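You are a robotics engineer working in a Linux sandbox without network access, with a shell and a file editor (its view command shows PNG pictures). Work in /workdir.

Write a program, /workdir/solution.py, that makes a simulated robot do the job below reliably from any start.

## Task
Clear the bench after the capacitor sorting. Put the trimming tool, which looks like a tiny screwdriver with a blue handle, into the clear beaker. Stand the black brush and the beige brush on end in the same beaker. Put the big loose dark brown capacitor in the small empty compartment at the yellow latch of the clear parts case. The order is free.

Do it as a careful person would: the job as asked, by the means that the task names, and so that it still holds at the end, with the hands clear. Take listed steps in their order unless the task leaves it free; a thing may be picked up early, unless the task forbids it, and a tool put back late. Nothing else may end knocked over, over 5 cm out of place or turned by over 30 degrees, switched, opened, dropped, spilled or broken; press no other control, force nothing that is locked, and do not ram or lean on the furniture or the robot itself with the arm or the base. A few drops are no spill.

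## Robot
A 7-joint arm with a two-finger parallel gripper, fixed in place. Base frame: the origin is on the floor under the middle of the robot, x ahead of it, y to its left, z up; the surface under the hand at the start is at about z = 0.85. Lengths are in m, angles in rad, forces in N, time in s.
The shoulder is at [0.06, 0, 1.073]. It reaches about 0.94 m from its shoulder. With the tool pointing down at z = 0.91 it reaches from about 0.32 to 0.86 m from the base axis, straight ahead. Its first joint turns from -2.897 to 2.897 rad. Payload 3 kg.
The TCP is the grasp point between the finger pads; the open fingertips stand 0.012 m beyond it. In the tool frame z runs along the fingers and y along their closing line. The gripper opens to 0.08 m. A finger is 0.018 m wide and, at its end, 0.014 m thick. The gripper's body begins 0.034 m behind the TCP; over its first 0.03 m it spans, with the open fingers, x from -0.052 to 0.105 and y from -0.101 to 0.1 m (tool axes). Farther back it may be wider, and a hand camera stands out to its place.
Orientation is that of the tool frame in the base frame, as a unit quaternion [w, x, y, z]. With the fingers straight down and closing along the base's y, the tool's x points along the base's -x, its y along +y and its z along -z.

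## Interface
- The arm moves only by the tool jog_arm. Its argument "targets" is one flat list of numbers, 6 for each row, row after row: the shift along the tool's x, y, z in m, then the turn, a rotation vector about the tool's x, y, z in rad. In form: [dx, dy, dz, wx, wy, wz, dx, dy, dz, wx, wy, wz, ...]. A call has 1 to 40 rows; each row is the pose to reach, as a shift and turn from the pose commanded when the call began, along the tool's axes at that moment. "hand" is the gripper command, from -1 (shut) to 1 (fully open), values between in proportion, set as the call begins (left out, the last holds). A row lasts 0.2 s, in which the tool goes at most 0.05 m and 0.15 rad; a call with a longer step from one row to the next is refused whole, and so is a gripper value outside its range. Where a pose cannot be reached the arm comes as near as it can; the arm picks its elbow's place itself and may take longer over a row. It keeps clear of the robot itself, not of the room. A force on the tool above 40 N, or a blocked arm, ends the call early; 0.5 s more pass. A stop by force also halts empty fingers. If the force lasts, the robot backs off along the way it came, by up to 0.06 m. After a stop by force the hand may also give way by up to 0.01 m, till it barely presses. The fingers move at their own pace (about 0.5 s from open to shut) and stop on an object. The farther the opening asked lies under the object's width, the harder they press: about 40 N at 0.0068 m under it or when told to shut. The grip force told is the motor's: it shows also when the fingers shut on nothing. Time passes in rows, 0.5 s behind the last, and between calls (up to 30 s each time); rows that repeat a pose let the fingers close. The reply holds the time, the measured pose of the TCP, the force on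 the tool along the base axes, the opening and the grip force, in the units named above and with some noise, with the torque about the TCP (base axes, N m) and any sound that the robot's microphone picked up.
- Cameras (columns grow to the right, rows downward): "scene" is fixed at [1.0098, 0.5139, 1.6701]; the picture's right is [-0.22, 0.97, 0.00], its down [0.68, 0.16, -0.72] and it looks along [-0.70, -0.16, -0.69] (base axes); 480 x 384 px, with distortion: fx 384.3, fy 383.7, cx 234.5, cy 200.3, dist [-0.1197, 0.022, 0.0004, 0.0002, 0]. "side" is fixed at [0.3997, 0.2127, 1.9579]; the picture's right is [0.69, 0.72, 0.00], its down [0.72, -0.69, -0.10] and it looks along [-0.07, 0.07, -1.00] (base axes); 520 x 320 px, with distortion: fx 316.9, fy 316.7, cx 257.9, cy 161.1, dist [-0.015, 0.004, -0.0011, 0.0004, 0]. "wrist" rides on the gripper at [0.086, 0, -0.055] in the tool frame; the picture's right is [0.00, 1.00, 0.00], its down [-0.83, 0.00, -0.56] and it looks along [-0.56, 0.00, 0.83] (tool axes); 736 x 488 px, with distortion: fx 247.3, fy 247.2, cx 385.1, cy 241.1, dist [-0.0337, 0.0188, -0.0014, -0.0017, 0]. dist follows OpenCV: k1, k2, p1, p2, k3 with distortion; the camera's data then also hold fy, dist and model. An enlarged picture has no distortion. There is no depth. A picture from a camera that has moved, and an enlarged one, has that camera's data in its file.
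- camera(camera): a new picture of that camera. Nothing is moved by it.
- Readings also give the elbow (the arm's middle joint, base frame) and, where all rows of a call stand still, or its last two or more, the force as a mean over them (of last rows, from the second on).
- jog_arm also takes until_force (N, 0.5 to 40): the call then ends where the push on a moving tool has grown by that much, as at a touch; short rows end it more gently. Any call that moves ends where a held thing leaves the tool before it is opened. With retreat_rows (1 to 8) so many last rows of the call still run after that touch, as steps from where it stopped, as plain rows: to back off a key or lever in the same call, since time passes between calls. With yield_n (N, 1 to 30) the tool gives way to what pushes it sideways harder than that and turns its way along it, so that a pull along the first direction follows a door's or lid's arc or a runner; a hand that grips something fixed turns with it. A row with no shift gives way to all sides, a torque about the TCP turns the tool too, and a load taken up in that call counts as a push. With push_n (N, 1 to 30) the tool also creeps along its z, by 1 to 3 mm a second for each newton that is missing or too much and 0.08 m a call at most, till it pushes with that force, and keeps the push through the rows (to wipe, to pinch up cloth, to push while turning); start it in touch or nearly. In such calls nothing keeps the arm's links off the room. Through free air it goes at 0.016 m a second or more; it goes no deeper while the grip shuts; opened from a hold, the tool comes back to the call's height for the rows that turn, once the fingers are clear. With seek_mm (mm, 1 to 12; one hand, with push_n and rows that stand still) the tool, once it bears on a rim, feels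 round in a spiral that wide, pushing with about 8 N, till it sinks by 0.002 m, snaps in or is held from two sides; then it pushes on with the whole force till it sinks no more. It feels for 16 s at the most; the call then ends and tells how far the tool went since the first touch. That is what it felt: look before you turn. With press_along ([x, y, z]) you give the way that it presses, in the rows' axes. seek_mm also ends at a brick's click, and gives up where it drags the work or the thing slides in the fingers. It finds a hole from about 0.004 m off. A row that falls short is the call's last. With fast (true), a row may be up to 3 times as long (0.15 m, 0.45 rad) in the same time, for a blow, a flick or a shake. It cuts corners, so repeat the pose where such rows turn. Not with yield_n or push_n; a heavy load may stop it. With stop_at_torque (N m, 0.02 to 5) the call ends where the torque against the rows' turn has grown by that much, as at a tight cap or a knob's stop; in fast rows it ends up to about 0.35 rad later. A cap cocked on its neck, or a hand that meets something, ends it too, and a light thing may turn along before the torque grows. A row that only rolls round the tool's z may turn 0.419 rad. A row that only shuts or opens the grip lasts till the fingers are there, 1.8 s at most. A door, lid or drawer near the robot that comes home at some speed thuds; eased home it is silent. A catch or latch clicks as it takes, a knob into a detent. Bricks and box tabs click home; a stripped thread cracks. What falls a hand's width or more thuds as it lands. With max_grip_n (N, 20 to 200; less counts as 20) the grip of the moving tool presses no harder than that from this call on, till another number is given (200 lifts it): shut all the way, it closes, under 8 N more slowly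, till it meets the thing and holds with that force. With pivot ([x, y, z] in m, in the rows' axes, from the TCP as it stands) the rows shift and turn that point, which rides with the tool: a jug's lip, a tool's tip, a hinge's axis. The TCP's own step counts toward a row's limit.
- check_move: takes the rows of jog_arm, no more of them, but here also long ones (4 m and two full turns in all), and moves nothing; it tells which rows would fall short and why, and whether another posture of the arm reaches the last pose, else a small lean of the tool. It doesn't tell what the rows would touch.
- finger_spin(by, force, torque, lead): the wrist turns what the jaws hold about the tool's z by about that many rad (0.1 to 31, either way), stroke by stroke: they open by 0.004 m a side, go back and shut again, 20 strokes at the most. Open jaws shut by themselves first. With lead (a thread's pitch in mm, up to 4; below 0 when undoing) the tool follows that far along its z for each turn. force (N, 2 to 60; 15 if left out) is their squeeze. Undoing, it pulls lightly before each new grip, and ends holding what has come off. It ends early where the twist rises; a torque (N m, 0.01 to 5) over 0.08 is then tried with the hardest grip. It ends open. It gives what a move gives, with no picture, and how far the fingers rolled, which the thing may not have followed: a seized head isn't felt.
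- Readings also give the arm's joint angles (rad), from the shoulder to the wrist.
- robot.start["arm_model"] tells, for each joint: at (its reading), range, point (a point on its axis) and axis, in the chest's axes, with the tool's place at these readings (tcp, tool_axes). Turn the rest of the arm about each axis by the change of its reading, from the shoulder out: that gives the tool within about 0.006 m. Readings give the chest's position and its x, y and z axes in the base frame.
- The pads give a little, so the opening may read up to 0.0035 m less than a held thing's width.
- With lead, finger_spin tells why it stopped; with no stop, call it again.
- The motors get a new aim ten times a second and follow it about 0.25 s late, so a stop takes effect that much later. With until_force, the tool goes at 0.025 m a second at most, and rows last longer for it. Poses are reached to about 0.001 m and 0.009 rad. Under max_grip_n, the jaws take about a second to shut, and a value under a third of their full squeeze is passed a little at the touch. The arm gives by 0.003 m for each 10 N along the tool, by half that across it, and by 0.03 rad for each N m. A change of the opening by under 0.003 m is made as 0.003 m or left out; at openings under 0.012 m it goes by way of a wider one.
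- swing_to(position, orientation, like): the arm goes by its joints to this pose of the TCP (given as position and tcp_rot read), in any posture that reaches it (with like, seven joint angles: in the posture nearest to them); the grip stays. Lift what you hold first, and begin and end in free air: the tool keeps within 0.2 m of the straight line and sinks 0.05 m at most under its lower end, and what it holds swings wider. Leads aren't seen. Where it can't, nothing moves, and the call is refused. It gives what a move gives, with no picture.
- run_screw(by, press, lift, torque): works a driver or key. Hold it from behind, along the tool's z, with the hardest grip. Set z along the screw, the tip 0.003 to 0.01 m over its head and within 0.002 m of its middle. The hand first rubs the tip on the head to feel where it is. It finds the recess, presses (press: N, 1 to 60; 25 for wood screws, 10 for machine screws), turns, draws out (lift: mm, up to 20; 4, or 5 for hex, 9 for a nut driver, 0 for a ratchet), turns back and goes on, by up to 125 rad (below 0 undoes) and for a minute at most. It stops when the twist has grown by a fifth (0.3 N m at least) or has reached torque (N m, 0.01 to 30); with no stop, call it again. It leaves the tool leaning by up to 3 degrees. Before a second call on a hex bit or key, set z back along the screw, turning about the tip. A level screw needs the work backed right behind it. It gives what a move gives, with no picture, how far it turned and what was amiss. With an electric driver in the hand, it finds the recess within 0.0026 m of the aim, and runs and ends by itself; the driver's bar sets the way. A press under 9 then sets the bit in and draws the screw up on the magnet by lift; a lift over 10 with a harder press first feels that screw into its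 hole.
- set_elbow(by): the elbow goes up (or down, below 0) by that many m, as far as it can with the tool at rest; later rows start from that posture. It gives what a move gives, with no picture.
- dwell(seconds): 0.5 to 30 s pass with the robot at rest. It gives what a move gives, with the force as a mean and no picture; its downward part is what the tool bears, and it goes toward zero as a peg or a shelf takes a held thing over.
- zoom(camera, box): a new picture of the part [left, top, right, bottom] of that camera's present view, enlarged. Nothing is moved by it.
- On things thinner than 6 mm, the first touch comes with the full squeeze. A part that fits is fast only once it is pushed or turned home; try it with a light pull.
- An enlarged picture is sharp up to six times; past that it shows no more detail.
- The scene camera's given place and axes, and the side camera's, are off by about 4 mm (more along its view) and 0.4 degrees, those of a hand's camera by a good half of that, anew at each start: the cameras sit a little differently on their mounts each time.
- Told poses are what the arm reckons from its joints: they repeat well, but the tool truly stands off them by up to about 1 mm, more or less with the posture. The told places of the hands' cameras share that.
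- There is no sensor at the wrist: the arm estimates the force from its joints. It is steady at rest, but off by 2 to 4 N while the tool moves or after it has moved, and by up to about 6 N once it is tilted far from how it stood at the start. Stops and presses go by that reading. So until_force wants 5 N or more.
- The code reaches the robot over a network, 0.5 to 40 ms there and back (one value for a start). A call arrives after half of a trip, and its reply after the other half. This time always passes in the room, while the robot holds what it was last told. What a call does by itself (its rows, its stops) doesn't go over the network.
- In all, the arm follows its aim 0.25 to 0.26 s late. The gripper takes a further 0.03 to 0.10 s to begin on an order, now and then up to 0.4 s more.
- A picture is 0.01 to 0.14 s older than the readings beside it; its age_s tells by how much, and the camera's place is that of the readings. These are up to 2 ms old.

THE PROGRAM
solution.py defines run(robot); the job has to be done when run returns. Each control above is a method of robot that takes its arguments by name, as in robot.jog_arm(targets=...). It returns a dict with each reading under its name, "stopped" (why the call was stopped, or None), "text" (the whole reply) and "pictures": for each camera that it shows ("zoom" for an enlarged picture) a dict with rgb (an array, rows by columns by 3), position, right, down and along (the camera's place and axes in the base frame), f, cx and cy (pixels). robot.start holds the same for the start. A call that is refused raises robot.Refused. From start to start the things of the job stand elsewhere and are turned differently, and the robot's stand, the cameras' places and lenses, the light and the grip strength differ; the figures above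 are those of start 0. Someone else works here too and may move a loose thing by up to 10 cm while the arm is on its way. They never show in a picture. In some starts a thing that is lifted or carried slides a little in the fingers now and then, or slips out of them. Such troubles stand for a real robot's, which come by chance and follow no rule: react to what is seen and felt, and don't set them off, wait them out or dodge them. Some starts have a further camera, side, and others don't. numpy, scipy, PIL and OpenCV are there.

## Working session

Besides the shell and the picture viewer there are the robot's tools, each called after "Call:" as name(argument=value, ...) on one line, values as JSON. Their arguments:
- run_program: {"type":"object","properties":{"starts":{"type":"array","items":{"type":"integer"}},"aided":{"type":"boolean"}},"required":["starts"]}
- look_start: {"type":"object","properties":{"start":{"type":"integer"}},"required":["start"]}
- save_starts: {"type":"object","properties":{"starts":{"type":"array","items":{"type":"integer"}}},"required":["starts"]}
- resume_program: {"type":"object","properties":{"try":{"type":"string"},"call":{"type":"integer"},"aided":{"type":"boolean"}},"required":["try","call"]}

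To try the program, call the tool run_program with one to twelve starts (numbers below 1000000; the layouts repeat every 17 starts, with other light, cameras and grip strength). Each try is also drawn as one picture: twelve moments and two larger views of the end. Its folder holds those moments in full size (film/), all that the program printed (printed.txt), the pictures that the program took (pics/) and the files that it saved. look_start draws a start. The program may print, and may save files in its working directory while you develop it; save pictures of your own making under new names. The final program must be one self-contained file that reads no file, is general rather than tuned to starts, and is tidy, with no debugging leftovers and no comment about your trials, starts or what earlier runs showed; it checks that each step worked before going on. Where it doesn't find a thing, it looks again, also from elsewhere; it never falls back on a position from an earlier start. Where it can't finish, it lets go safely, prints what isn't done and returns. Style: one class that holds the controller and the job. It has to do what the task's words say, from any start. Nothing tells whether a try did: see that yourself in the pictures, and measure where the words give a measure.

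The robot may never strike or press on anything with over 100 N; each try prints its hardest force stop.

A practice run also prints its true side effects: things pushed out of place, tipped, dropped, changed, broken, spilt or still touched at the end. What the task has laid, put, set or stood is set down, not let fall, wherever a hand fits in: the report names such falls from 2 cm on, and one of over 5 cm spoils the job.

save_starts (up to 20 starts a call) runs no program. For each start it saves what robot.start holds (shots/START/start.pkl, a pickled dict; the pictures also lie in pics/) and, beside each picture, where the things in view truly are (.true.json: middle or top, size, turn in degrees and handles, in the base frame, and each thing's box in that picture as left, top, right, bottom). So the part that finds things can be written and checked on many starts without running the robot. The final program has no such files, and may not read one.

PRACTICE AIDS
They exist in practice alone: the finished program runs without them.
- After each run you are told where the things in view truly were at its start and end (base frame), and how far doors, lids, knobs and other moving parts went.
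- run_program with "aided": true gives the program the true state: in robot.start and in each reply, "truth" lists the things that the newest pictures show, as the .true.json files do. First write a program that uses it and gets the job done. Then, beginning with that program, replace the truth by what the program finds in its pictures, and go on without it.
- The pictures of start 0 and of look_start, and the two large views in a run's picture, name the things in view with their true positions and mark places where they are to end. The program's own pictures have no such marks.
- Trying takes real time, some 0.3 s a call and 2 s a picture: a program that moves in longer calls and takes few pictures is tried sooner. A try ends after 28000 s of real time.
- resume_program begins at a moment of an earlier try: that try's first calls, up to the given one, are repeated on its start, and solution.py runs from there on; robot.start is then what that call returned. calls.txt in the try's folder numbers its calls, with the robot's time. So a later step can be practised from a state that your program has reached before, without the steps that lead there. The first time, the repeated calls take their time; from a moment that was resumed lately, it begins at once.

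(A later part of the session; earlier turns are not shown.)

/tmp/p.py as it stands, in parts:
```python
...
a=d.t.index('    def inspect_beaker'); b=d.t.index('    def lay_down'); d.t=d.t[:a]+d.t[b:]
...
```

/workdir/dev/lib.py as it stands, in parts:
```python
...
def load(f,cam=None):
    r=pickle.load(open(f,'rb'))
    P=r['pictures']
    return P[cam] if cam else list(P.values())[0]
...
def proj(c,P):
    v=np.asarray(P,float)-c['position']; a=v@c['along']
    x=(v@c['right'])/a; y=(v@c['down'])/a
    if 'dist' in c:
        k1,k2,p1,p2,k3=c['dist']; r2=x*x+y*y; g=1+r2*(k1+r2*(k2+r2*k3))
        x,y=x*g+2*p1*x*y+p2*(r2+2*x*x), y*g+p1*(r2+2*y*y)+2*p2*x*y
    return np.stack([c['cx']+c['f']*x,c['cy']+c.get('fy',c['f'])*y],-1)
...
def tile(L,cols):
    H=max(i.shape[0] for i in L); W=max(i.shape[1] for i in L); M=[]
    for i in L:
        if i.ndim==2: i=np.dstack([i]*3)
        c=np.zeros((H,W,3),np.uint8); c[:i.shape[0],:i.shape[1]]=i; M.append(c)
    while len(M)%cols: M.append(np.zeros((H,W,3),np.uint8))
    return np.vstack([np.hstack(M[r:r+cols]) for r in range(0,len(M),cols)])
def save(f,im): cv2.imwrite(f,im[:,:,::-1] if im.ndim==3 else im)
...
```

```bash
cd /workdir && sed -n 420,1000p dev/final.py
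```

```text
        def score(x, step=0.003):
            return self.likeness(view, name, np.c_[x[:, :2], np.full(len(x), z)], self.heading(x[:, 2]), step)

        cells = self.grid(around, half, 0.004, z)
        filled = self.sample(view, THINGS[name]["colour"], cells) * self.sample(view, "seen", cells)
        cells = cells[(filled > 0.5) & (cv2.blur(filled, (13, 13)) < 0.55) & (self.apart(cells, SHOULDER) < 0.85)]
        if not len(cells):
            return []
        angles = np.arange(0, 2 * np.pi, 0.13) if name in (BLACK, BEIGE) else np.arange(0, np.pi, 0.2)
        scores = np.array([score(np.c_[cells[:, :2], np.full(len(cells), angle)], 0.015) for angle in angles])
        best = scores.max(0)
        found = []
        while len(found) < 3 and best.max() > 0.15:
            k = best.argmax()
            x, fit = self.climb(score, [*cells[k, :2], angles[scores[:, k].argmax()]], [0.003, 0.003, 0.08])
            centre, along = np.r_[x[:2], z], self.heading(x[2])
            if name == TOOL:
                along = max(along, -along, key=lambda way: self.blade(view, centre, way))
            found.append(dict(centre=centre, along=along, fit=fit))
            best[self.apart(cells, cells[k]) < 0.04] = 0
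        return found

    def blade(self, view, centre, along):
        """Strength of a thin line leaving the tool's handle this way."""
        points = centre + np.linspace(0.028, 0.056, 30)[:, None, None] * along + np.linspace(-0.006, 0.006, 25)[:, None] * np.cross(UP, along)
        profile = np.median(self.sample(view, "shade", points), 0)
        return np.abs(profile[8:-8] - (profile[3:-13] + profile[13:-3]) / 2).max()

    def find_rim(self, view, around, half):
        ring = self.heading(np.arange(0, 2 * np.pi, np.pi / 24))

        def score(x):
            centre = np.c_[x, np.full(len(x), RIM_Z)][:, None]
            on, inside, outside = (self.sample(view, "line", centre + ring * (RIM_RADIUS + d)) for d in (0, -0.004, 0.005))
            seen = self.sample(view, "seen", centre + ring * RIM_RADIUS)
            return ((on - (inside + outside) / 2) * seen).mean(1) / np.maximum(seen.mean(1), 0.75)

        cells = self.grid(around, half + 0.04, 0.0015, RIM_Z)
        off_rim = np.abs(self.apart(self.grid([0, 0], 0.042, 0.0015, 0.0), [0, 0]) - RIM_RADIUS)
        on, beside = (np.exp(-((off_rim - d) / 0.001) ** 2) for d in (0, 0.0045))
        response = cv2.filter2D(self.sample(view, "line", cells) * self.sample(view, "seen", cells), -1, on / on.sum() - beside / beside.sum())
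        x, fit = self.climb(score, cells.reshape(-1, 3)[response.argmax(), :2], [0.001, 0.001])
        return [dict(centre=np.r_[x, RIM_Z], fit=fit)]

    def find_latch(self, view, around, half):
        """The middle of the latch's inner edge, and the way into the case."""
        span, depth, lip = np.linspace(-0.029, 0.029, 12), np.linspace(-0.012, -0.002, 4), np.array([0.0005, 0.0015, 0.003])

        def score(x):
            centre, inward = np.c_[x[:, :2], np.full(len(x), LATCH_Z)], self.heading(x[:, 2])

            def mean(lengths, widths):
                return self.patch(view, "yellow", centre, inward, np.cross(UP, inward), lengths, widths)

            ends = mean(depth, np.r_[lip - 0.0318, 0.0318 - lip]) - mean(depth, np.r_[-lip - 0.0318, 0.0318 + lip])
            return (ends + mean(-lip, span) - mean(lip, span) + mean(depth - 0.004, span) - mean([-0.04, 0.01], span)) / 3

        cells = self.grid(around, half + 0.04, 0.002, LATCH_Z)
        mask = self.sample(view, "yellow", cells) * self.sample(view, "seen", cells) > 0.5
        count, labels, stats, _ = cv2.connectedComponentsWithStats(mask.astype(np.uint8))
        found = []
        for k in range(1, count):
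            if 150 < stats[k, cv2.CC_STAT_AREA] < 900:
                points = cells[labels == k][:, :2]
                middle = points.mean(0)
                inward = np.linalg.eigh(np.cov(points.T))[1][:, 0]
                inward = inward * np.sign(inward @ (middle - SHOULDER[:2]))
                x, fit = self.climb(score, [*(middle + 0.011 * inward), np.arctan2(inward[1], inward[0])], [0.003, 0.003, 0.1])
                found.append(dict(centre=np.r_[x[:2], LATCH_Z], along=self.heading(x[2]), fit=fit))
        return found

    def find_standing(self, views, name):
        """The pose at which several pictures show a rod with its foot on the beaker's floor."""
        shape = THINGS[name]
        floor = np.r_[self.known[BEAKER]["centre"][:2], BEAKER_FLOOR + 0.002]
        foot_to_middle = shape["tip"] if shape["down"] > 0 else shape["half"]

        def poses(x):
            upward = np.c_[x[:, 2:], np.sqrt(np.maximum(1 - (x[:, 2:] ** 2).sum(1), 0.01))]
            return floor + x[:, :2] @ np.eye(2, 3) + upward * foot_to_middle, -shape["down"] * upward

        def score(x, step=0.004):
            outside = np.maximum(np.linalg.norm(x[:, :2], axis=1) - 0.033, 0)
            return np.mean([self.likeness(view, name, *poses(x), step) for view in views], 0) - 30 * outside

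        feet, tops = (self.heading(self.rng.uniform(0, 7, 5000))[:, :2] * 0.029 * self.rng.uniform(0, 1, (5000, 1)) ** power for power in (0.4, 0.1))
        rise = 0.05 if name == TOOL else 0.092
        trials = np.c_[feet, (tops - feet) / np.hypot(rise, self.apart(tops, feet))[:, None]]
        starts = trials[np.argsort(-score(trials, 0.015))[:3]]
        x, fit = max((self.climb(score, start, [0.004, 0.004, 0.05, 0.05]) for start in starts), key=lambda result: result[1])
        centre, along = poses(x[None])
        return dict(centre=centre[0], along=along[0], fit=fit)

    # Looking for things

    def look_from(self, pose):
        self.travel(pose, None if self.held else 0.08)
        return self.look()

    def behind(self, eye, yaw, tilt):
        """The hand's pose that puts the camera at a point."""
        return np.r_[eye - self.frame(yaw, tilt) @ CAMERA, yaw, tilt]

    def look_at(self, place, height):
        """Looks down on a place from straight above, as far as the arm reaches."""
        angle = self.azimuth(place)
        eye = np.r_[(SHOULDER + np.clip(self.apart(place, SHOULDER), 0.25, 0.78) * self.heading(angle))[:2], BENCH + height]
        poses = [self.behind(eye, angle + np.pi + turn, 0.35) for turn in np.arange(-1.4, 3.0, 0.7)]
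        return self.look_from(min(poses, key=lambda pose: self.strain(pose) + 0.1 * abs(pose[3] - self.yaw)))

    def survey(self, names, radius, height, shift=0.0):
        """Looks over all the bench within reach; returns for each name the likely poses, the best first."""
        angles = np.arange(1.7 - shift, -0.7, -0.55)
        if self.azimuth(self.now["position"]) < angles.mean():
            angles = angles[::-1]
        views = [self.look_from(self.behind(np.r_[(SHOULDER + radius * self.heading(a))[:2], BENCH + height], a + np.pi, 0.2)) for a in angles]
        if not self.mount.any():
            self.calibrate(views)
        leads = {name: [] for name in names}
        for view, angle in zip(views, angles):
            self.chart(view)
            for name in names:
                leads[name] += self.find(view, name, SHOULDER + (radius + 0.12) * self.heading(angle), 0.42)
        for name, poses in leads.items():
            leads[name] = []
            for pose in sorted(poses, key=lambda pose: -pose["fit"]):
                if pose["fit"] > 0.6 * SURE[name] and all(self.apart(pose["centre"], other["centre"]) > 0.04 for other in leads[name]):
                    leads[name].append(pose)
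        return leads

    def note(self, name, pose):
        if name == BEAKER and BEAKER in self.known:
            for rod in set(self.stowed) - {CAPACITOR}:
                self.stowed[rod]["centre"] += pose["centre"] - self.known[BEAKER]["centre"]
        self.known[name] = pose

    def spot(self, view, name, around, half):
        """Notes where the picture surely shows a thing; False if it does not."""
        found = self.find(view, name, around, half)
        if found and found[0]["fit"] > SURE[name]:
            self.note(name, found[0])
            return True
        return False

    def confirm(self, view, name):
        """A thing's pose in the picture if it still is where it was noted, else None."""
        noted = self.known[name]
        for pose in self.find(view, name, noted["centre"], 0.02):
            in_line = name == BEAKER or abs(pose["along"] @ noted["along"]) > 0.98
            if pose["fit"] > 0.65 * SURE[name] and self.apart(pose["centre"], noted["centre"]) < 0.007 and in_line:
                return pose
        return None

    def locate(self, name):
        """Finds a thing from close by, searching the bench if need be; returns the picture that shows it."""
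        def places():
            if name in self.known:
                yield self.known[name]["centre"]
            for sweep in ((0.4, 0.42, 0.27), (0.55, 0.32, 0.0)):
                yield from (pose["centre"] for pose in self.survey([name], *sweep)[name][:3])

        for place in places():
            for _ in range(3):
                view = self.look_at(place, 0.3 if name == BEAKER else 0.25)
                if not self.held:
                    self.chart(view)
                if not self.spot(view, name, place, 0.2):
                    break
                if self.apart(self.known[name]["centre"], place) < 0.05:
                    return view
                place = self.known[name]["centre"]
        self.known.pop(name, None)
        raise RuntimeError(f"the {name} is nowhere to be seen")

    def inspect_beaker(self):
        """Looks into the beaker from above and from two sides, and notes which rods stand in it and how."""
        for _ in range(3):
            views = [self.locate(BEAKER)]
            middle = self.known[BEAKER]["centre"]
            neutral = self.azimuth(middle) + np.pi
            turns = sorted((0.4, 2.0) if self.yaw - neutral > 0 else (-1.2, 0.4), key=lambda turn: abs(neutral + turn - self.yaw))
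            views += [self.look_from(np.r_[middle[:2], RIM_Z + 0.11, neutral + turn, -0.35]) for turn in turns]
            if self.confirm(views[-1], BEAKER):
                break
        for name in (TOOL, BLACK, BEIGE):
            pose = self.find_standing(views, name)
            if pose["fit"] > (0.2 if name in self.stowed else 0.35):
                self.stowed[name] = pose
                self.known.pop(name, None)
            else:
                self.stowed.pop(name, None)

    def compartment(self):
        return np.r_[(self.known[LATCH]["centre"] + 0.035 * self.known[LATCH]["along"])[:2], CASE_FLOOR]

    def inspect_case(self):
        view = self.look_at(self.compartment(), 0.22)
        inward = self.known[LATCH]["along"][None]
        lattice = np.linspace(-0.03, 0.03, 25)
        brown = self.patch(view, "brown", (self.compartment() + 0.012 * UP)[None], inward, np.cross(UP, inward), lattice, lattice * 0.8)[0]
        print("brown", brown)
        self.stowed[CAPACITOR] = dict(centre=self.compartment(), along=inward[0], fit=brown)

    # Handling

    def grasp_pose(self, name, pose, grip, yaw, tilt):
        """The hand's pose with its pads' lower corner beside the thing, just clear of the bench."""
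        corner = 0.012 * np.sin(tilt) - 0.009 * np.cos(tilt) if tilt else 0.0
        point = pose["centre"] + grip * pose["along"] - corner * self.heading(yaw)
        return np.r_[point[:2], BENCH + 0.012 * np.cos(tilt) + 0.009 * np.sin(tilt) + 0.0012, yaw, tilt]

    def grasps(self, name, pose, ground, upright):
        """The grasps that the surroundings leave room for, the best first."""
        shape = THINGS[name]
        if upright:
            choices = itertools.product((0.0, 0.012, -0.012) if name != CAPACITOR else (0.0,), (1, -1), (0.0,))
        else:
            choices = itertools.product(shape["grips"], (shape["down"],), (0.7, 0.56, 0.42))
        found = []
        for (grip, way, tilt), play in itertools.product(choices, (0.02, 0.01)):
            for yaw in self.yaws(pose["centre"], way * pose["along"]):
                goal = self.grasp_pose(name, pose, grip, yaw, tilt)
                width = 2 * shape["radius"] + play
                if self.lowest(ground, goal, self.hand_points(width) @ self.frame(yaw, tilt).T)[0] < goal[2]:
                    cost = self.strain(goal) - 2 * tilt - 50 * play + 30 * abs(grip - (0 if upright else shape["grips"][0]))
                    found.append(dict(goal=goal, grip=grip, width=width, cost=cost))
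        return sorted(found, key=lambda grasp: grasp["cost"])

    def choose_grasp(self, name, upright):
        for margin in (0.006, 0.002):
            for grasp in self.grasps(name, self.known[name], self.relief(margin, name), upright)[:6]:
                if self.reaches(grasp["goal"]):
                    return grasp
        return None

    def pick(self, name):
        """Takes a thing up; returns whether the grasp is one to put it away with."""
        view = self.locate(name)
        if not self.confirm(view, BEAKER):
            self.spot(view, BEAKER, self.known[BEAKER]["centre"], 0.12)
        grasp = None if name == CAPACITOR else self.choose_grasp(name, False)
        ready = name == CAPACITOR or grasp is not None
        grasp = grasp or self.choose_grasp(name, True)
        if grasp is None:
            raise RuntimeError("there is no room for the fingers")
        self.travel(grasp["goal"] + 0.06 * RISE, grasp["width"])
        planned, pose = self.known[name], self.confirm(self.look(), name)
        if pose is None:
            raise RuntimeError("it is no longer under the hand")
        pose["along"] = pose["along"] * np.sign(pose["along"] @ planned["along"])
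        turn = np.cross(planned["along"], pose["along"])[2]
        goal = self.grasp_pose(name, pose, grasp["grip"], grasp["goal"][3] + turn, grasp["goal"][4])
        self.move(np.r_[goal[:2], self.here()[2], goal[3:]])
        if self.sink(goal) > 0.004:
            raise RuntimeError("the hand met something on its way down")
        self.grip(0)
        if not -0.006 < self.now["width"] - 2 * THINGS[name]["radius"] < 0.003:
            raise RuntimeError("the fingers did not close on it")
        position, axes = self.tool()
        self.held = dict(name=name, centre=(pose["centre"] - position) @ axes * [1, 0, 1], along=pose["along"] @ axes * [1, 0, 1])
        del self.known[name]
        self.move(self.here() + 0.03 * RISE, step=0.01)
        return ready

    def let_go(self, play):
        name, self.held = self.held["name"], None
        self.grip(self.now["width"] + play)
        return name

    def lay_down(self):
        """Lays the held thing on a free part of the bench, turned so that it is easy to take."""
        name, along = self.held["name"], self.held["along"]
        ground = self.relief(0.015)
        here = self.here()
        tilt = float(np.clip(np.arctan(along[2] / along[0]), -0.2, 0.7))
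        room = cv2.distanceTransform(self.bench_top() & (self.bareness > 0.5), cv2.DIST_L2, 3)[::5, ::5]
        cells = self.bench_cells[::5, ::5]
        costs = self.apart(cells, here) + np.abs(self.apart(cells, SHOULDER) - 0.5) - 0.012 * np.minimum(room, 20) + 9 * (room < 8)
        points = self.load_points(self.now["width"] + 0.02)
        for place in cells.reshape(-1, 3)[np.argsort(costs.ravel())[:60]]:
            for turn in (1.2, -1.2, 0.6, -0.6, 1.8, 0.0, 2.4):
                yaw = self.azimuth(place) + np.pi + turn
                axes = self.frame(yaw, tilt)
                goal = np.r_[(place - axes @ self.held["centre"])[:2], BENCH - (points @ axes[2]).min() + 0.0005, yaw, tilt]
                pose = dict(centre=place + THINGS[name]["rest"] * UP, along=self.heading(yaw) * np.sign(along[0]), fit=0.0)
                if (self.lowest(ground, goal, points @ axes.T)[0] < goal[2]
                        and any(grasp["cost"] < -1.7 for grasp in self.grasps(name, pose, ground, False)) and self.reaches(goal)):
                    self.travel(goal + 0.02 * RISE)
                    self.sink(goal)
                    self.known[self.let_go(0.016)] = pose
                    self.move(self.here() + 0.05 * RISE, step=0.01)
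                    return
        raise RuntimeError("there is no free place to lay it down")

    def placements(self, middle, floor, attitudes, play):
        """For each yaw and tilt, the pose near a middle that gets the held thing lowest; the best first."""
        ground = self.relief(0.002)
        points = self.load_points(self.now["width"] + play)
        thing = self.thing_points(self.held["name"], self.held)
        offsets = self.grid([0, 0], 0.022, 0.002, 0.0)
        found = []
        for yaw, tilt in attitudes:
            axes = self.frame(yaw, tilt)
            places = middle + offsets.reshape(-1, 3)
            heights = self.lowest(ground, places, points @ axes.T).reshape(offsets.shape[:2]) + 0.002
            gaps = np.minimum(heights + (thing @ axes[2]).min() - floor, 0.06)
            costs = gaps + ndimage.gaussian_filter(gaps, 1.5, mode="constant", cval=0.06)
            k = costs.argmin()
            goal = np.r_[places[k, :2], heights.flat[k], yaw, tilt]
            found.append(dict(goal=goal, gap=gaps.flat[k], cost=costs.flat[k] + 0.01 * self.strain(goal)))
        return sorted(found, key=lambda placement: placement["cost"])

    def stow(self):
        """Lowers the held thing into its place and lets go of it there."""
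        name = self.held["name"]
        mark = LATCH if name == CAPACITOR else BEAKER
        for _ in range(5):
            if name == CAPACITOR:
                middle, floor, play = self.compartment(), CASE_FLOOR, 0.005
                along_wall = np.cross(UP, self.known[LATCH]["along"])
                attitudes = [(yaw, tilt) for way in (1, -1) for yaw in self.yaws(middle, way * along_wall) for tilt in (-0.3, -0.15, 0.15, 0.3)]
            else:
                middle, floor, play = self.known[BEAKER]["centre"], BEAKER_FLOOR, 0.007
                down = THINGS[name]["down"] * self.held["along"]
                upright = np.arctan2(down[2], down[0]) - np.pi / 2
                attitudes = [(self.azimuth(middle) + np.pi + turn, upright + lean) for turn in np.arange(*WRIST_RANGE, 0.3) for lean in (0.17, 0.3)]
            plan = next((plan for plan in self.placements(middle, floor, attitudes, play)[:14] if plan["gap"] < 0.045 and self.reaches(plan["goal"])), None)
            if plan is None:
                raise RuntimeError("the hand finds no way in")
            goal = plan["goal"]
            above = goal + (0.06 if name == CAPACITOR else 0.11) * RISE
            if not self.confirm(self.look_from(np.r_[above[:4], max(above[4], -0.6)]), mark):
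                self.locate(mark)
                continue
            if above[4] < -0.6:
                self.travel(above)
            if self.sink(goal) > 0.008:
                self.move(above, step=0.01)
                continue
            self.let_go(play)
            away = np.r_[-0.025 * self.frame(*goal[3:])[:, 2] + 0.015 * UP, 0, 0] if mark == BEAKER else 0.03 * RISE
            self.move(self.here() + away, step=0.006)
            self.move(self.here() + 0.05 * RISE, step=0.012, hand=-0.3)
            return
        raise RuntimeError("it does not go in")

    def put_away(self, name):
        if not self.pick(name):
            self.lay_down()
            return
        self.stow()
        if name == CAPACITOR:
            self.inspect_case()
        else:
            self.inspect_beaker()

    def recover(self):
        """Leaves the hand empty and in free air."""
        if self.held:
            self.lay_down()
        else:
            if self.now["width"] < 0.03:
                self.grip(self.now["width"] + 0.008)
            self.move(self.here() + max(1.0 - self.now["position"][2], 0.0) * RISE, step=0.012)

    def run(self):
        self.known = {name: poses[0] for name, poses in self.survey(list(SURE), 0.42, 0.42).items() if poses}
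        self.locate(LATCH)
        self.locate(BEAKER)
        for name in THINGS:
            for _ in range(6):
                if name in self.stowed:
                    break
                try:
                    self.put_away(name)
                except (RuntimeError, self.robot.Refused) as trouble:
                    print(f"{name}: {trouble}")
                    self.recover()
        missing = [name for name in THINGS if name not in self.stowed]
        print("Not put away: " + ", ".join(missing) if missing else "The bench is cleared.")


def run(robot):
    BenchJob(robot).run()
```

```bash
cd /workdir && cat dev/debug.py dev/build.sh dev/ed.py dev/lib.py dev/show.py dev/heldset.py; ls dev runs shots | head -120
```

```text
import pickle, traceback, time, sys
TRUE = {TOOL: ('trimming tool', -0.018), BLACK: ('board brush', -0.0135), BEIGE: ('flux brush', -0.0135),
        CAPACITOR: ('4700 microfarad radial capacitor', -0.0035), BEAKER: ('lab beaker', 0.002), LATCH: ('empty latch compartment', 0)}
EXTRA = False

class Spy:
    def __init__(self, robot, job): self.r, self.j, self.start, self.Refused, self.n = robot, job, robot.start, robot.Refused, 0
    def __getattr__(self, name):
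        def call(**kw):
            self.n += 1
            r = getattr(self.r, name)(**kw)
            if name == 'check_move' and 'would fall short' in r: self.j.log('   short:', str(r['would fall short'])[:200])
            if name == 'camera' or name == 'zoom':
                self.j.truth = {t['name']: t for t in r.get('truth', [])}
                pic = list(r['pictures'].values())[0]
                self.j.data.append(dict(n=self.n, tag=sys._getframe(3).f_code.co_name, pic={k: v for k, v in pic.items() if k != 'rgb'},
                    now={k: v for k, v in self.j.now.items() if k not in ('pictures', 'truth', 'text')}, truth=self.j.truth,
                    state=pickle.dumps(dict(held=self.j.held, known=self.j.known, stowed=self.j.stowed, mount=self.j.mount))))
            elif r.get('stopped'): self.j.log('   STOP', name, r['stopped'][:160], r.get('position'), r.get('force'), r.get('width'))
            if name == 'jog_arm' and r.get('sound'): self.j.log('   SOUND', r.get('sound'))
            return r
        return call

class Debug(BenchJob):
    def __init__(self, robot):
        self.file = open('log.txt', 'w'); self.data = []; self.truth = {}
        super().__init__(Spy(robot, self))
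    def log(self, *a):
        np.set_printoptions(legacy="1.25")
        a = [np.round(x, 3).tolist() if isinstance(x, (np.ndarray, float, np.floating)) else x for x in a]
        print(f"{self.robot.n:3d} {self.now['time_s']:5.0f}", *a, file=self.file, flush=True)
    def true(self, name):
        t = self.truth.get(TRUE[name][0])
        if t is None: return None
        a = np.radians(t['yaw'])
        if name == LATCH: return np.array(t['top']) - 0.035 * self.heading(a + np.pi / 2), t
        return np.array(t['centre']) + TRUE[name][1] * self.heading(a), t
    def inhand(self):
        r = self.true(self.held['name'])
        if r:
            p, R = self.tool(); h = self.held; off = TRUE[h['name']][1]
            c = h['centre'] - off * h['along']; al = R @ h['along']
            self.log('   inhand err mm', np.round(((np.array(r[1]['centre']) - p) @ R - c) * 1000, 1), 'true tilt', r[1]['tilt'], 'yaw', r[1]['yaw'], 'est', int(round(np.degrees(np.arcsin(abs(al[2]))))), int(round(np.degrees(np.arctan2(al[1], al[0])))), 'w', self.now['width'], 'z', p[2])
    def look(self):
        v = super().look()
        if self.held: self.inhand()
        return v
    def move(self, *a, **k):
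        r = super().move(*a, **k)
        if self.held and EXTRA:
            self.robot.camera(camera='wrist'); self.inhand()
        return r
    def spot(self, view, name, around, half):
        old = self.known.get(name)
        ok = super().spot(view, name, around, half)
        r = self.true(name); k = self.known.get(name)
        if ok: self.log(' spot', name, round(k['fit'], 2), 'err', np.round((k['centre'] - r[0])[:2] * 1000, 1) if r else None, 'moved', int(self.apart(old['centre'], k['centre']) * 1000) if old else None)
        elif half > 0.15: self.log(' NOSPOT', name, [round(f['fit'], 2) for f in self.find(view, name, around, half)], 'around', np.asarray(around), 'true', r and (r[1].get('centre'), r[1].get('tilt')))
        return ok
    def confirm(self, view, name):
        k = super().confirm(view, name); r = self.true(name)
        if k: self.log(' confirm', name, round(k['fit'], 2), 'err', np.round((k['centre'] - r[0])[:2] * 1000, 1) if r else None)
        elif name != BEAKER or self.apart(view['eye'], self.known[name]['centre']) < 0.13: self.log(' NOCONFIRM', name, [round(f['fit'], 2) for f in self.find(view, name, self.known[name]['centre'], 0.02)], self.known[name]['centre'], 'true', r and r[0])
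        return k
    def find_standing(self, views, n):
        p = super().find_standing(views, n); t = self.true(n)
        there = t and self.apart(t[1]['centre'], self.known[BEAKER]['centre']) < 0.04
        self.log(' standing' if there else ' absent', n, round(p['fit'], 2), *(['err', np.round((p['centre'] - TRUE[n][1] * p['along'] - t[1]['centre']) * 1000), 'lean', int(np.degrees(np.arccos(abs(p['along'][2])))), 'true tilt', t[1]['tilt']] if there else []))
        return p
    def survey(self, *a, **k):
        r = super().survey(*a, **k)
        self.log('survey', {n: [round(p['fit'], 2) for p in v[:3]] for n, v in r.items()}, self.mount * 1000)
        return r
    def choose_grasp(self, name, *a, **k):
        g = super().choose_grasp(name, *a, **k)
        self.log('GRASP', name, a, g and (np.round(g['goal'], 3).tolist(), g['grip'], g['width'], round(g['cost'], 2)))
        return g
    def placements(self, *a, **k):
        r = super().placements(*a, **k)
        self.log(' place', [(round(p['goal'][3], 2), round(p['goal'][4], 2), round(p['gap'] * 1000, 1), round(p['cost'] * 1000)) for p in r[:4]], np.round((r[0]['goal'][:3] - a[0]) * 1000) if r else None)
        return r
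    def sink(self, goal, *a, **k):
        r = super().sink(goal, *a, **k)
        self.log(' sink', goal, 'short', round(r * 1000, 1), 'q', np.round(self.now['joint angles'], 1), 'F', self.now['force'])
        return r
    def grip(self, width):
        super().grip(width); self.log(' grip', self.now['width'], self.now['grasp_force'], self.now['force'])
    def lay_down(self, *a, **k):
        self.log('LAY DOWN'); return super().lay_down(*a, **k)
    def recover(self, *a, **k):
        self.log('RECOVER', repr(sys.exc_info()[1])[:300], self.here()); return super().recover(*a, **k)

def run(robot):
    job = Debug(robot); t = time.process_time()
    try: job.run()
    except Exception:
        job.log(traceback.format_exc()); print(traceback.format_exc()[-600:])
    job.log('END cpu', time.process_time() - t)
    pickle.dump(dict(data=job.data, bareness=job.bareness), open('data.pkl', 'wb'))
#!/bin/bash
cd /workdir
if [ "$1" = clean ]; then cp dev/final.py solution.py; else cat dev/final.py dev/debug.py > solution.py; fi
[ "$1" = extra ] && sed -i 's/^EXTRA = False/EXTRA = True/' solution.py
python3 -m py_compile solution.py && rm -rf __pycache__
class Ed:
    def __init__(s,f='/workdir/dev/final.py'): s.f=f; s.t=open(f).read()
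    def rep(s,a,b):
        assert s.t.count(a)==1,(s.t.count(a),a); s.t=s.t.replace(a,b)
    def method(s,name,new):
        import re
        m=re.search(r'(    @staticmethod\n)?    def '+name+r'\(',s.t); assert m,name
        e=re.search(r'\n\n(?=    (def |@|# [A-Z])|\ndef )',s.t[m.end():])
        s.t=s.t[:m.start()]+new.strip('\n')+s.t[m.end()+e.start():] if new.strip() else s.t[:m.start()]+s.t[m.end()+e.end():]
    def save(s): open(s.f,'w').write(s.t)
import pickle, numpy as np, cv2
from scipy.spatial.transform import Rotation as Rot
def load(f,cam=None):
    r=pickle.load(open(f,'rb'))
    P=r['pictures']
    return P[cam] if cam else list(P.values())[0]
def pose(r):
    w,x,y,z=r['tcp_rot']
    return np.array(r['position']), Rot.from_quat([x,y,z,w]).as_matrix()
def proj(c,P):
    v=np.asarray(P,float)-c['position']; a=v@c['along']
    x=(v@c['right'])/a; y=(v@c['down'])/a
    if 'dist' in c:
        k1,k2,p1,p2,k3=c['dist']; r2=x*x+y*y; g=1+r2*(k1+r2*(k2+r2*k3))
        x,y=x*g+2*p1*x*y+p2*(r2+2*x*x), y*g+p1*(r2+2*y*y)+2*p2*x*y
    return np.stack([c['cx']+c['f']*x,c['cy']+c.get('fy',c['f'])*y],-1)
def plane(c,o,u,v,hu,hv,res):
    a=np.arange(-hu,hu,res); b=np.arange(-hv,hv,res)
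    P=np.array(o)+a[None,:,None]*np.array(u)+b[:,None,None]*np.array(v)
    q=proj(c,P).astype(np.float32)
    return cv2.remap(c['rgb'],q[...,0],q[...,1],cv2.INTER_LINEAR)
def grid(im,hu,hv,res,step=0.01):
    im=im.copy(); o=im.copy()
    for t in np.arange(-0.2,0.2001,step):
        col=(255,0,0) if abs(t)<1e-6 else (0,255,0)
        cv2.line(o,(int(round((t+hu)/res)),0),(int(round((t+hu)/res)),9999),col,1)
        cv2.line(o,(0,int(round((t+hv)/res))),(9999,int(round((t+hv)/res))),col,1)
    return cv2.addWeighted(im,0.75,o,0.25,0)
def tile(L,cols):
    H=max(i.shape[0] for i in L); W=max(i.shape[1] for i in L); M=[]
    for i in L:
        if i.ndim==2: i=np.dstack([i]*3)
        c=np.zeros((H,W,3),np.uint8); c[:i.shape[0],:i.shape[1]]=i; M.append(c)
    while len(M)%cols: M.append(np.zeros((H,W,3),np.uint8))
    return np.vstack([np.hstack(M[r:r+cols]) for r in range(0,len(M),cols)])
def save(f,im): cv2.imwrite(f,im[:,:,::-1] if im.ndim==3 else im)
import glob, os, types
def rundata(name):
    d=glob.glob(f'/workdir/runs/*{name}')[-1] if not os.path.isdir(name) else name
    d=sorted(glob.glob(f'/workdir/runs/*{name}'))[-1] if not os.path.isdir(name) else name
    A=pickle.load(open(d+'/data.pkl','rb'))
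    files=sorted((f for f in glob.glob(d+'/pics/*.png') if not os.path.basename(f).startswith('000')),key=lambda f:int(os.path.basename(f).split('_')[0]))
    assert len(files)==len(A['data']),(len(files),len(A['data']))
    for e,f in zip(A['data'],files): e['file']=f
    return A
def rgb(e): return cv2.imread(e['file'])[:,:,::-1].copy()
def job(e,F):
    J=F.BenchJob(types.SimpleNamespace(start=e['now']))
    for k,v in pickle.loads(e['state']).items(): setattr(J,k,v)
    return J
def view(e,F,J=None):
    J=J or job(e,F); J.now=e['now']
    return J,J.digest(dict(e['pic'],rgb=rgb(e)))
import sys; sys.path.insert(0,'/workdir/dev')
from lib import *
cols,sc=int(sys.argv[1]),float(sys.argv[2]); L=[]
for a in sys.argv[3:]:
    r,ns=a.split(':'); D={e['n']:e for e in rundata(r)['data']}
    for n in ns.split(','):
        im=cv2.resize(rgb(D[int(n)]),None,fx=sc,fy=sc,interpolation=cv2.INTER_AREA); cv2.putText(im,r+':'+n,(4,14),0,0.5,(255,255,0),1); L.append(im)
save('/tmp/a.png',tile(L,cols))
import sys; sys.path.insert(0,'/workdir/dev')
from lib import *
TRUE = {'trimming tool': ('trimming tool', -0.018), 'black brush': ('board brush', -0.0135), 'beige brush': ('flux brush', -0.0135), 'capacitor': ('4700 microfarad radial capacitor', -0.0035)}
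def heldset(pattern, tags=None):
    for d in sorted(glob.glob('/workdir/runs/'+pattern)):
        if not os.path.exists(d+'/data.pkl'): continue
        for e in rundata(d)['data']:
            h=pickle.loads(e['state'])['held']
            if not h or TRUE[h['name']][0] not in e['truth']: continue
            t=e['truth'][TRUE[h['name']][0]]; p,R=pose(e['now'])
            a,b=np.radians([t['yaw'],t['tilt']])
            c=[np.array([np.cos(a)*np.cos(b),np.sin(a)*np.cos(b),s*np.sin(b)])@R for s in (1,-1)]
            al=max(c,key=lambda v:abs(v@h['along']))
            yield d,e,h,(np.array(t['centre'])-p)@R+TRUE[h['name']][1]*al,al
dev:
build.sh
collect.py
debug.py
ed.py
final.py
heldset.py
lib.py
p1.py
show.py
tile.py
v1.py

runs:
002_start0
003_start0
004_start0
005_start17
005_start18
005_start19
005_start20
005_start21
005_start22
005_start23
005_start24
005_start25
006_start26
006_start27
007_start28
007_start29
007_start30
007_start31
007_start32
007_start33
007_start34
007_start35

shots:
0
1
10
11
12
13
14
15
16
2
3
4
5
6
7
8
9
```

View /workdir/start0/pics/000_scene.png

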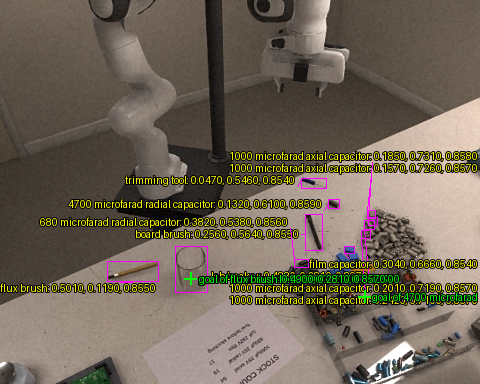

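```bash
cd /workdir && ls runs/007_start29 runs/007_start29/film; cat runs/007_start29/log.txt | cut -c1-220 | head -120; cat shots/0/pics/000_scene.true.json | python3 -c "
import json,sys
d=json.load(sys.stdin)
for t in (d if isinstance(d,list) else d.get('things',d)): print(t)
" | cut -c1-260
```

```text
runs/007_start29:
calls.txt
data.pkl
film
film.png
log.txt
pics
printed.txt
solution.py

runs/007_start29/film:
00_0s.png
01_12s.png
02_36s.png
03_49s.png
04_60s.png
05_73s.png
06_90s.png
07_101s.png
08_115s.png
09_129s.png
10_152s.png
11_161s.png
 10    12 survey {'trimming tool': [0.56, 0.38, 0.34], 'black brush': [0.63, 0.41, 0.39], 'beige brush': [0.87, 0.31], 'capacitor': [0.75, 0.59, 0.57], 'beaker': [0.9, 0.45, 0.43], 'latch': [0.79, 0.43]} [-1.972, 0.063, 
 12    26  spot latch 0.81 err [-0.2, 1.4] moved 1
 14    28  spot beaker 0.93 err [-0.7, 1.4] moved 2
 16    30  spot trimming tool 0.82 err [0.3, 1.2] moved 4
 17    30 GRASP trimming tool (False,) ([0.347, 0.456, 0.866, 3.285, 0.56], -0.013, 0.033, -2.02)
 19    35  confirm trimming tool 0.88 err [1.8, 0.5]
 22    40  sink [0.348, 0.455, 0.866, 3.298, 0.56] short -0.3 q [0.9, 0.5, -0.0, 1.9, 0.4, 1.2, 0.5] F [-1.0, 0.0, 3.6]
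 23    41  grip 0.012 40.1 [-0.8, 0.0, 3.6]
 25    43    inhand err mm [1.8, -0.2, 0.6] true tilt 0 yaw -171.0 est 0 -171 w 0.012 z 0.896
 25    43  place [(4.72, -0.71, 20.9, 46), (5.02, -0.71, 20.9, 47), (5.32, -0.71, 20.9, 48), (5.62, -0.71, 20.9, 48)] [0.0, -2.0, 1.0]
 28    44    inhand err mm [2.1, 0.2, 1.3] true tilt 0 yaw -171.0 est 0 -171 w 0.012 z 0.927
 30    49    inhand err mm [1.9, 0.4, 1.0] true tilt 66 yaw -91.0 est 66 -90 w 0.012 z 1.056
 31    49    inhand err mm [1.9, 0.4, 1.0] true tilt 66 yaw -91.0 est 66 -90 w 0.012 z 1.056
 31    49  confirm beaker 0.64 err [0.4, 2.9]
 33    50    inhand err mm [1.4, 0.6, 0.9] true tilt 73 yaw -90.0 est 73 -89 w 0.012 z 1.055
 35    55    inhand err mm [1.4, -0.0, 1.3] true tilt 73 yaw -90.0 est 73 -89 w 0.012 z 0.956
 37    56    inhand err mm [1.7, 0.5, 0.9] true tilt 73 yaw -90.0 est 73 -89 w 0.012 z 0.944
 37    56  sink [0.425, 0.294, 0.945, 4.723, -0.712] short -0.7 q [1.5, -0.1, -0.9, 2.6, 1.2, 0.5, -2.1] F [-0.6, -1.2, 2.4]
 38    58  grip 0.019 0.0 [-0.7, -1.5, 2.5]
 42    64  spot beaker 0.93 err [-0.0, 1.1] moved 0
 46    69  confirm beaker 0.71 err [-2.2, 2.9]
 46    69  standing trimming tool 0.64 err [1.0, 2.0, 4.0] lean 39 true tilt 46
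 46    69  absent black brush -0.1
 46    69  absent beige brush -0.25
 48    73  spot black brush 0.91 err [-1.7, 0.7] moved 1
 49    73 GRASP black brush (False,) ([0.069, 0.475, 0.866, 6.639, 0.42], 0.0445, 0.03, -1.78)
 49    73 RECOVER RuntimeError("the way leads past the robot's stand") [0.051, 0.508, 1.018, 6.009, 0.353]
 52    75  spot black brush 0.9 err [-1.9, 0.5] moved 0
 53    75 GRASP black brush (False,) ([0.069, 0.475, 0.866, 6.641, 0.42], 0.0445, 0.03, -1.78)
 53    75 RECOVER RuntimeError("the way leads past the robot's stand") [0.048, 0.506, 1.019, 6.01, 0.353]
 56    78  spot black brush 0.91 err [-1.7, 0.4] moved 0
 57    78 GRASP black brush (False,) ([0.069, 0.475, 0.866, 6.64, 0.42], 0.0445, 0.03, -1.78)
 57    78 RECOVER RuntimeError("the way leads past the robot's stand") [0.048, 0.505, 1.018, 6.017, 0.344]
 60    80  spot black brush 0.9 err [-1.4, 0.7] moved 0
 61    80 GRASP black brush (False,) ([0.07, 0.475, 0.866, 6.638, 0.42], 0.0445, 0.03, -1.78)
 61    80 RECOVER RuntimeError("the way leads past the robot's stand") [0.049, 0.505, 1.019, 6.017, 0.346]
 64    82  spot black brush 0.91 err [-1.7, 0.5] moved 0
 65    82 GRASP black brush (False,) ([0.069, 0.475, 0.866, 6.638, 0.42], 0.0445, 0.03, -1.78)
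 65    82 RECOVER RuntimeError("the way leads past the robot's stand") [0.048, 0.505, 1.019, 6.017, 0.352]
 68    84  spot black brush 0.91 err [-1.4, 0.5] moved 0
 69    84 GRASP black brush (False,) ([0.07, 0.475, 0.866, 6.643, 0.42], 0.0445, 0.03, -1.78)
 69    84 RECOVER RuntimeError("the way leads past the robot's stand") [0.048, 0.505, 1.018, 6.013, 0.347]
 72    90  spot beige brush 0.95 err [-0.8, 1.8] moved 1
 72    90  confirm beaker 0.54 err [-0.5, 4.2]
 73    90 GRASP beige brush (False,) ([0.458, 0.127, 0.866, 6.246, 0.7], 0.0445, 0.03, -1.03)
 75    92  confirm beige brush 0.95 err [-1.0, 1.3]
 78    97  sink [0.458, 0.126, 0.866, 6.254, 0.7] short -0.1 q [1.1, 0.1, -0.8, 2.6, -2.5, 0.3, -0.4] F [0.4, 0.4, 2.3]
 79    99  grip 0.009 40.1 [0.5, 0.4, 2.2]
 81   100    inhand err mm [1.1, 0.7, 0.2] true tilt 0 yaw 178.0 est 0 178 w 0.009 z 0.896
 81   100  place [(2.92, -0.7, 2.0, 13), (3.22, -0.7, 2.0, 14), (3.52, -0.7, 2.0, 16), (3.22, -0.57, 3.3, 17)] [-14.0, 2.0, 10.0]
 82   100    short: row 11, 12 (row 11: joint 7 at its end (1 is at the shoulder); short by 0.002 m and 0.681 rad; another posture of the arm reaches the last pose)
 85   102    inhand err mm [0.4, -0.2, 0.5] true tilt 0 yaw 178.0 est 0 178 w 0.009 z 0.946
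 87   109    inhand err mm [1.9, 0.1, 0.6] true tilt 75 yaw 5.0 est 75 5 w 0.009 z 1.064
 88   109    inhand err mm [1.9, 0.1, 0.6] true tilt 75 yaw 5.0 est 75 5 w 0.009 z 1.064
 88   109  confirm beaker 0.64 err [0.9, 0.6]
 90   110    inhand err mm [1.4, 0.6, 0.1] true tilt 81 yaw 4.0 est 81 4 w 0.009 z 1.064
 92   115    inhand err mm [1.1, 0.1, 0.5] true tilt 80 yaw 3.0 est 80 4 w 0.009 z 0.965
 93   115    STOP jog_arm stopped in row 6: the force on the tool changed by as much as was asked; the commanded pose now lies on the row's line, as far along as the tool got [0.4117, 0.2956, 0.9545] [-0.1, 1.4, 2.2] 0.0
 94   117    inhand err mm [1.4, 0.3, -0.0] true tilt 80 yaw 6.0 est 80 7 w 0.009 z 0.954
 94   117  sink [0.412, 0.296, 0.954, 3.221, -0.698] short 0.1 q [0.2, -0.2, 0.5, 2.7, -1.4, 0.3, 2.0] F [-0.1, 1.4, 2.2]
 95   118  grip 0.016 0.0 [-0.1, 1.4, 2.0]
 99   124  spot beaker 0.9 err [1.1, 0.1] moved 1
103   129  confirm beaker 0.68 err [1.7, 2.0]
103   129  standing trimming tool 0.43 err [0.0, -1.0, 2.0] lean 41 true tilt 46
103   129  absent black brush 0.09
103   129  standing beige brush 0.81 err [-1.0, -0.0, -1.0] lean 28 true tilt 62
105   134  spot capacitor 0.89 err [-1.2, 1.6] moved 6
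106   134 GRASP capacitor (True,) ([0.171, 0.574, 0.863, 5.426, 0.0], 0.0, 0.038, -0.99)
108   136  confirm capacitor 0.88 err [-0.9, 0.6]
111   141  sink [0.171, 0.573, 0.863, 5.406, 0.0] short -0.7 q [1.5, 0.4, -0.1, 2.1, 0.1, 0.6, -0.9] F [0.4, -1.0, 1.7]
112   142  grip 0.017 39.9 [0.5, -0.9, 1.9]
114   144    inhand err mm [8.1, -0.3, 0.7] true tilt 0 yaw -50.0 est 0 129 w 0.017 z 0.892
114   144  place [(5.26, -0.3, 32.0, 73), (5.26, -0.15, 31.9, 74), (5.26, 0.15, 32.2, 78), (5.26, 0.3, 32.5, 80)] [2.0, -4.0, 49.0]
117   145    inhand err mm [7.6, 0.6, 0.0] true tilt 0 yaw -50.0 est 0 129 w 0.017 z 0.921
119   148    inhand err mm [8.2, 0.3, 0.8] true tilt 17 yaw -58.0 est 17 122 w 0.017 z 0.962
120   148    inhand err mm [8.2, 0.3, 0.8] true tilt 17 yaw -58.0 est 17 122 w 0.017 z 0.962
120   148  confirm latch 0.86 err [2.3, 0.5]
122   152    inhand err mm [8.3, 0.1, 0.0] true tilt 17 yaw -58.0 est 17 121 w 0.017 z 0.91
124   154    inhand err mm [7.7, 0.3, 0.3] true tilt 17 yaw -58.0 est 17 121 w 0.017 z 0.901
124   154  sink [0.481, 0.676, 0.901, 5.258, -0.3] short 0.2 q [1.0, 0.9, -0.1, 1.1, 0.4, 1.0, -1.3] F [-0.3, 0.3, 1.9]
125   155  grip 0.022 0.0 [-0.4, 0.3, 2.1]
129   161 END cpu 20.619
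{'name': 'trimming tool', 'centre': [0.047, 0.546, 0.854], 'size': [0.082, 0.013, 0.009], 'yaw': 73.0, 'tilt': 0, 'foot_top_z': [0.85, 0.859], 'box': [301, 178, 326, 188]}
{'name': 'lab beaker', 'centre': [0.488, 0.281, 0.897], 'size': [0.075, 0.071, 0.095], 'yaw': -23.0, 'tilt': 0, 'foot_top_z': [0.85, 0.945], 'box': [175, 246, 207, 292]}
{'name': 'board brush', 'centre': [0.256, 0.564, 0.855], 'size': [0.132, 0.014, 0.01], 'yaw': -160.0, 'tilt': 0, 'foot_top_z': [0.85, 0.86], 'box': [305, 214, 322, 250]}
{'name': 'flux brush', 'centre': [0.501, 0.119, 0.855], 'size': [0.132, 0.01, 0.01], 'yaw': -55.0, 'tilt': 0, 'foot_top_z': [0.85, 0.86], 'box': [107, 261, 158, 281]}
{'name': '4700 microfarad radial capacitor', 'centre': [0.132, 0.61, 0.859], 'size': [0.04, 0.018, 0.018], 'yaw': -118.0, 'tilt': 0, 'foot_top_z': [0.85, 0.868], 'box': [328, 199, 339, 208]}
{'name': 'empty latch compartment', 'top': [0.445, 0.713, 0.852], 'size': [0.059, 0.068], 'yaw': -60.0}
{'name': '1000 microfarad axial capacitor', 'centre': [0.157, 0.726, 0.857], 'size': [0.03, 0.016, 0.015], 'yaw': 18.0, 'tilt': 180, 'foot_top_z': [0.85, 0.865], 'box': [367, 210, 375, 218]}
{'name': '1000 microfarad axial capacitor', 'centre': [0.201, 0.719, 0.857], 'size': [0.027, 0.015, 0.017], 'yaw': 31.0, 'tilt': 120, 'foot_top_z': [0.846, 0.867], 'box': [364, 220, 374, 229]}
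{'name': '1000 microfarad axial capacitor', 'centre': [0.242, 0.71, 0.857], 'size': [0.031, 0.017, 0.015], 'yaw': 19.0, 'tilt': 30, 'foot_top_z': [0.846, 0.867], 'box': [361, 230, 370, 238]}
{'name': '680 microfarad radial capacitor', 'centre': [0.382, 0.538, 0.856], 'size': [0.046, 0.012, 0.012], 'yaw': -50.0, 'tilt': 30, 'foot_top_z': [0.848, 0.864], 'box': [294, 259, 308, 267]}
{'name': '1000 microfarad axial capacitor', 'centre': [0.185, 0.731, 0.858], 'size': [0.027, 0.015, 0.017], 'yaw': 31.0, 'tilt': 180, 'foot_top_z': [0.85, 0.867], 'box': [368, 217, 377, 225]}
{'name': 'film capacitor', 'centre': [0.304, 0.666, 0.854], 'size': [0.026, 0.022, 0.008], 'yaw': -91.0, 'tilt': 0, 'foot_top_z': [0.85, 0.857], 'box': [344, 246, 354, 253]}
```

```bash
cd /workdir && cat > /tmp/t.py <<'E'
import sys; sys.path.insert(0,'dev')
from lib import *
L=[]
for s in (0,1,2,3):
    r=pickle.load(open(f'shots/{s}/start.pkl','rb'))
    print(s,list(r['pictures']),r['position'],r['chest position'])
    for k in ('scene','side'):
        if k in r['pictures']: L.append(r['pictures'][k]['rgb']); print('  ',k,np.round(r['pictures'][k]['position'],3))
save('/tmp/a.png',tile(L,3))
E
python3 /tmp/t.py
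```

```text
0 ['scene', 'wrist', 'side'] [0.1192, 0.4695, 1.2142] [-0.0001, 0.0, 1.0731]
   scene [1.01  0.514 1.67 ]
   side [0.4   0.213 1.958]
1 ['scene', 'wrist', 'side'] [-0.0233, 0.4609, 1.1955] [0.0, -0.0001, 1.0731]
   scene [ 0.504 -0.16   1.719]
   side [0.212 0.408 1.953]
2 ['scene', 'wrist', 'side'] [-0.1322, 0.4859, 1.1841] [0.0, -0.0002, 1.073]
   scene [1.086 0.544 1.941]
   side [0.189 0.317 1.911]
3 ['scene', 'wrist', 'side'] [-0.0134, 0.3791, 1.1773] [-0.0002, -0.0, 1.073]
   scene [ 0.524 -0.081  1.711]
   side [0.464 0.505 1.935]
```

View /tmp/a.png

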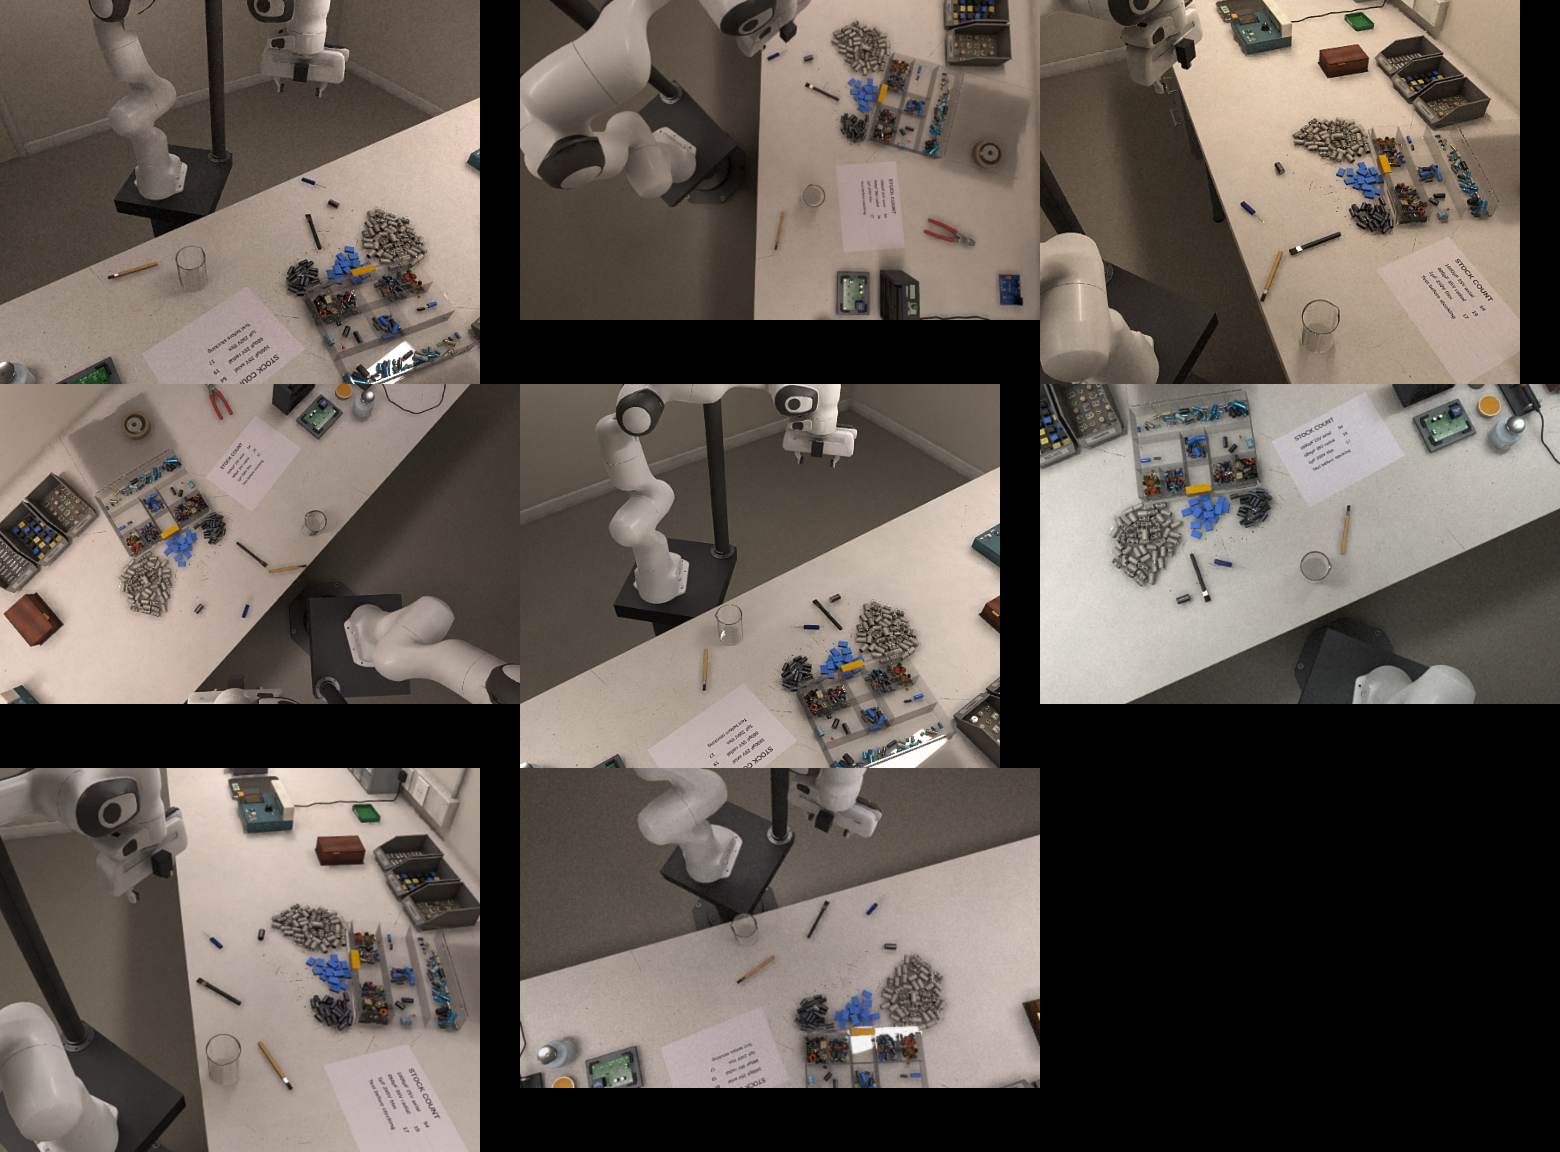

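```bash
cd /workdir && cat > /tmp/t.py <<'E'
import sys; sys.path.insert(0,'dev')
from lib import *
from scipy.optimize import least_squares
O=[(0,'scene',218,158),(0,'side',152,97),(1,'side',325,302),(2,'scene',200,168),(3,'scene',78,277),(3,'side',260,70)]
C=[load(f'shots/{s}/start.pkl',k) for s,k,_,_ in O]
r=least_squares(lambda P:np.concatenate([proj(c,P)-o[2:] for c,o in zip(C,O)]),[-0.1,0.15,0.74]); print(r.x,r.fun.round(1))
for c in C[:1]:
    for z in (0.74,1.0,1.3): print(proj(c,[r.x[0],r.x[1],z]), np.linalg.norm(c['position']-[r.x[0],r.x[1],z])/c['f'])
E
python3 /tmp/t.py
```

```text
[-0.1667272   0.16602243  0.71784543] [-2.   1.8  0.   0.5  2.2  1.8  2.   1.1  1.3 -2.  -1.3 -0.4]
[215.79647324 155.41366201] 0.004006205322536839
[213.45269338  96.92332064] 0.0036376574011061265
[210.15926733  10.12709445] 0.0033346007086075334
```

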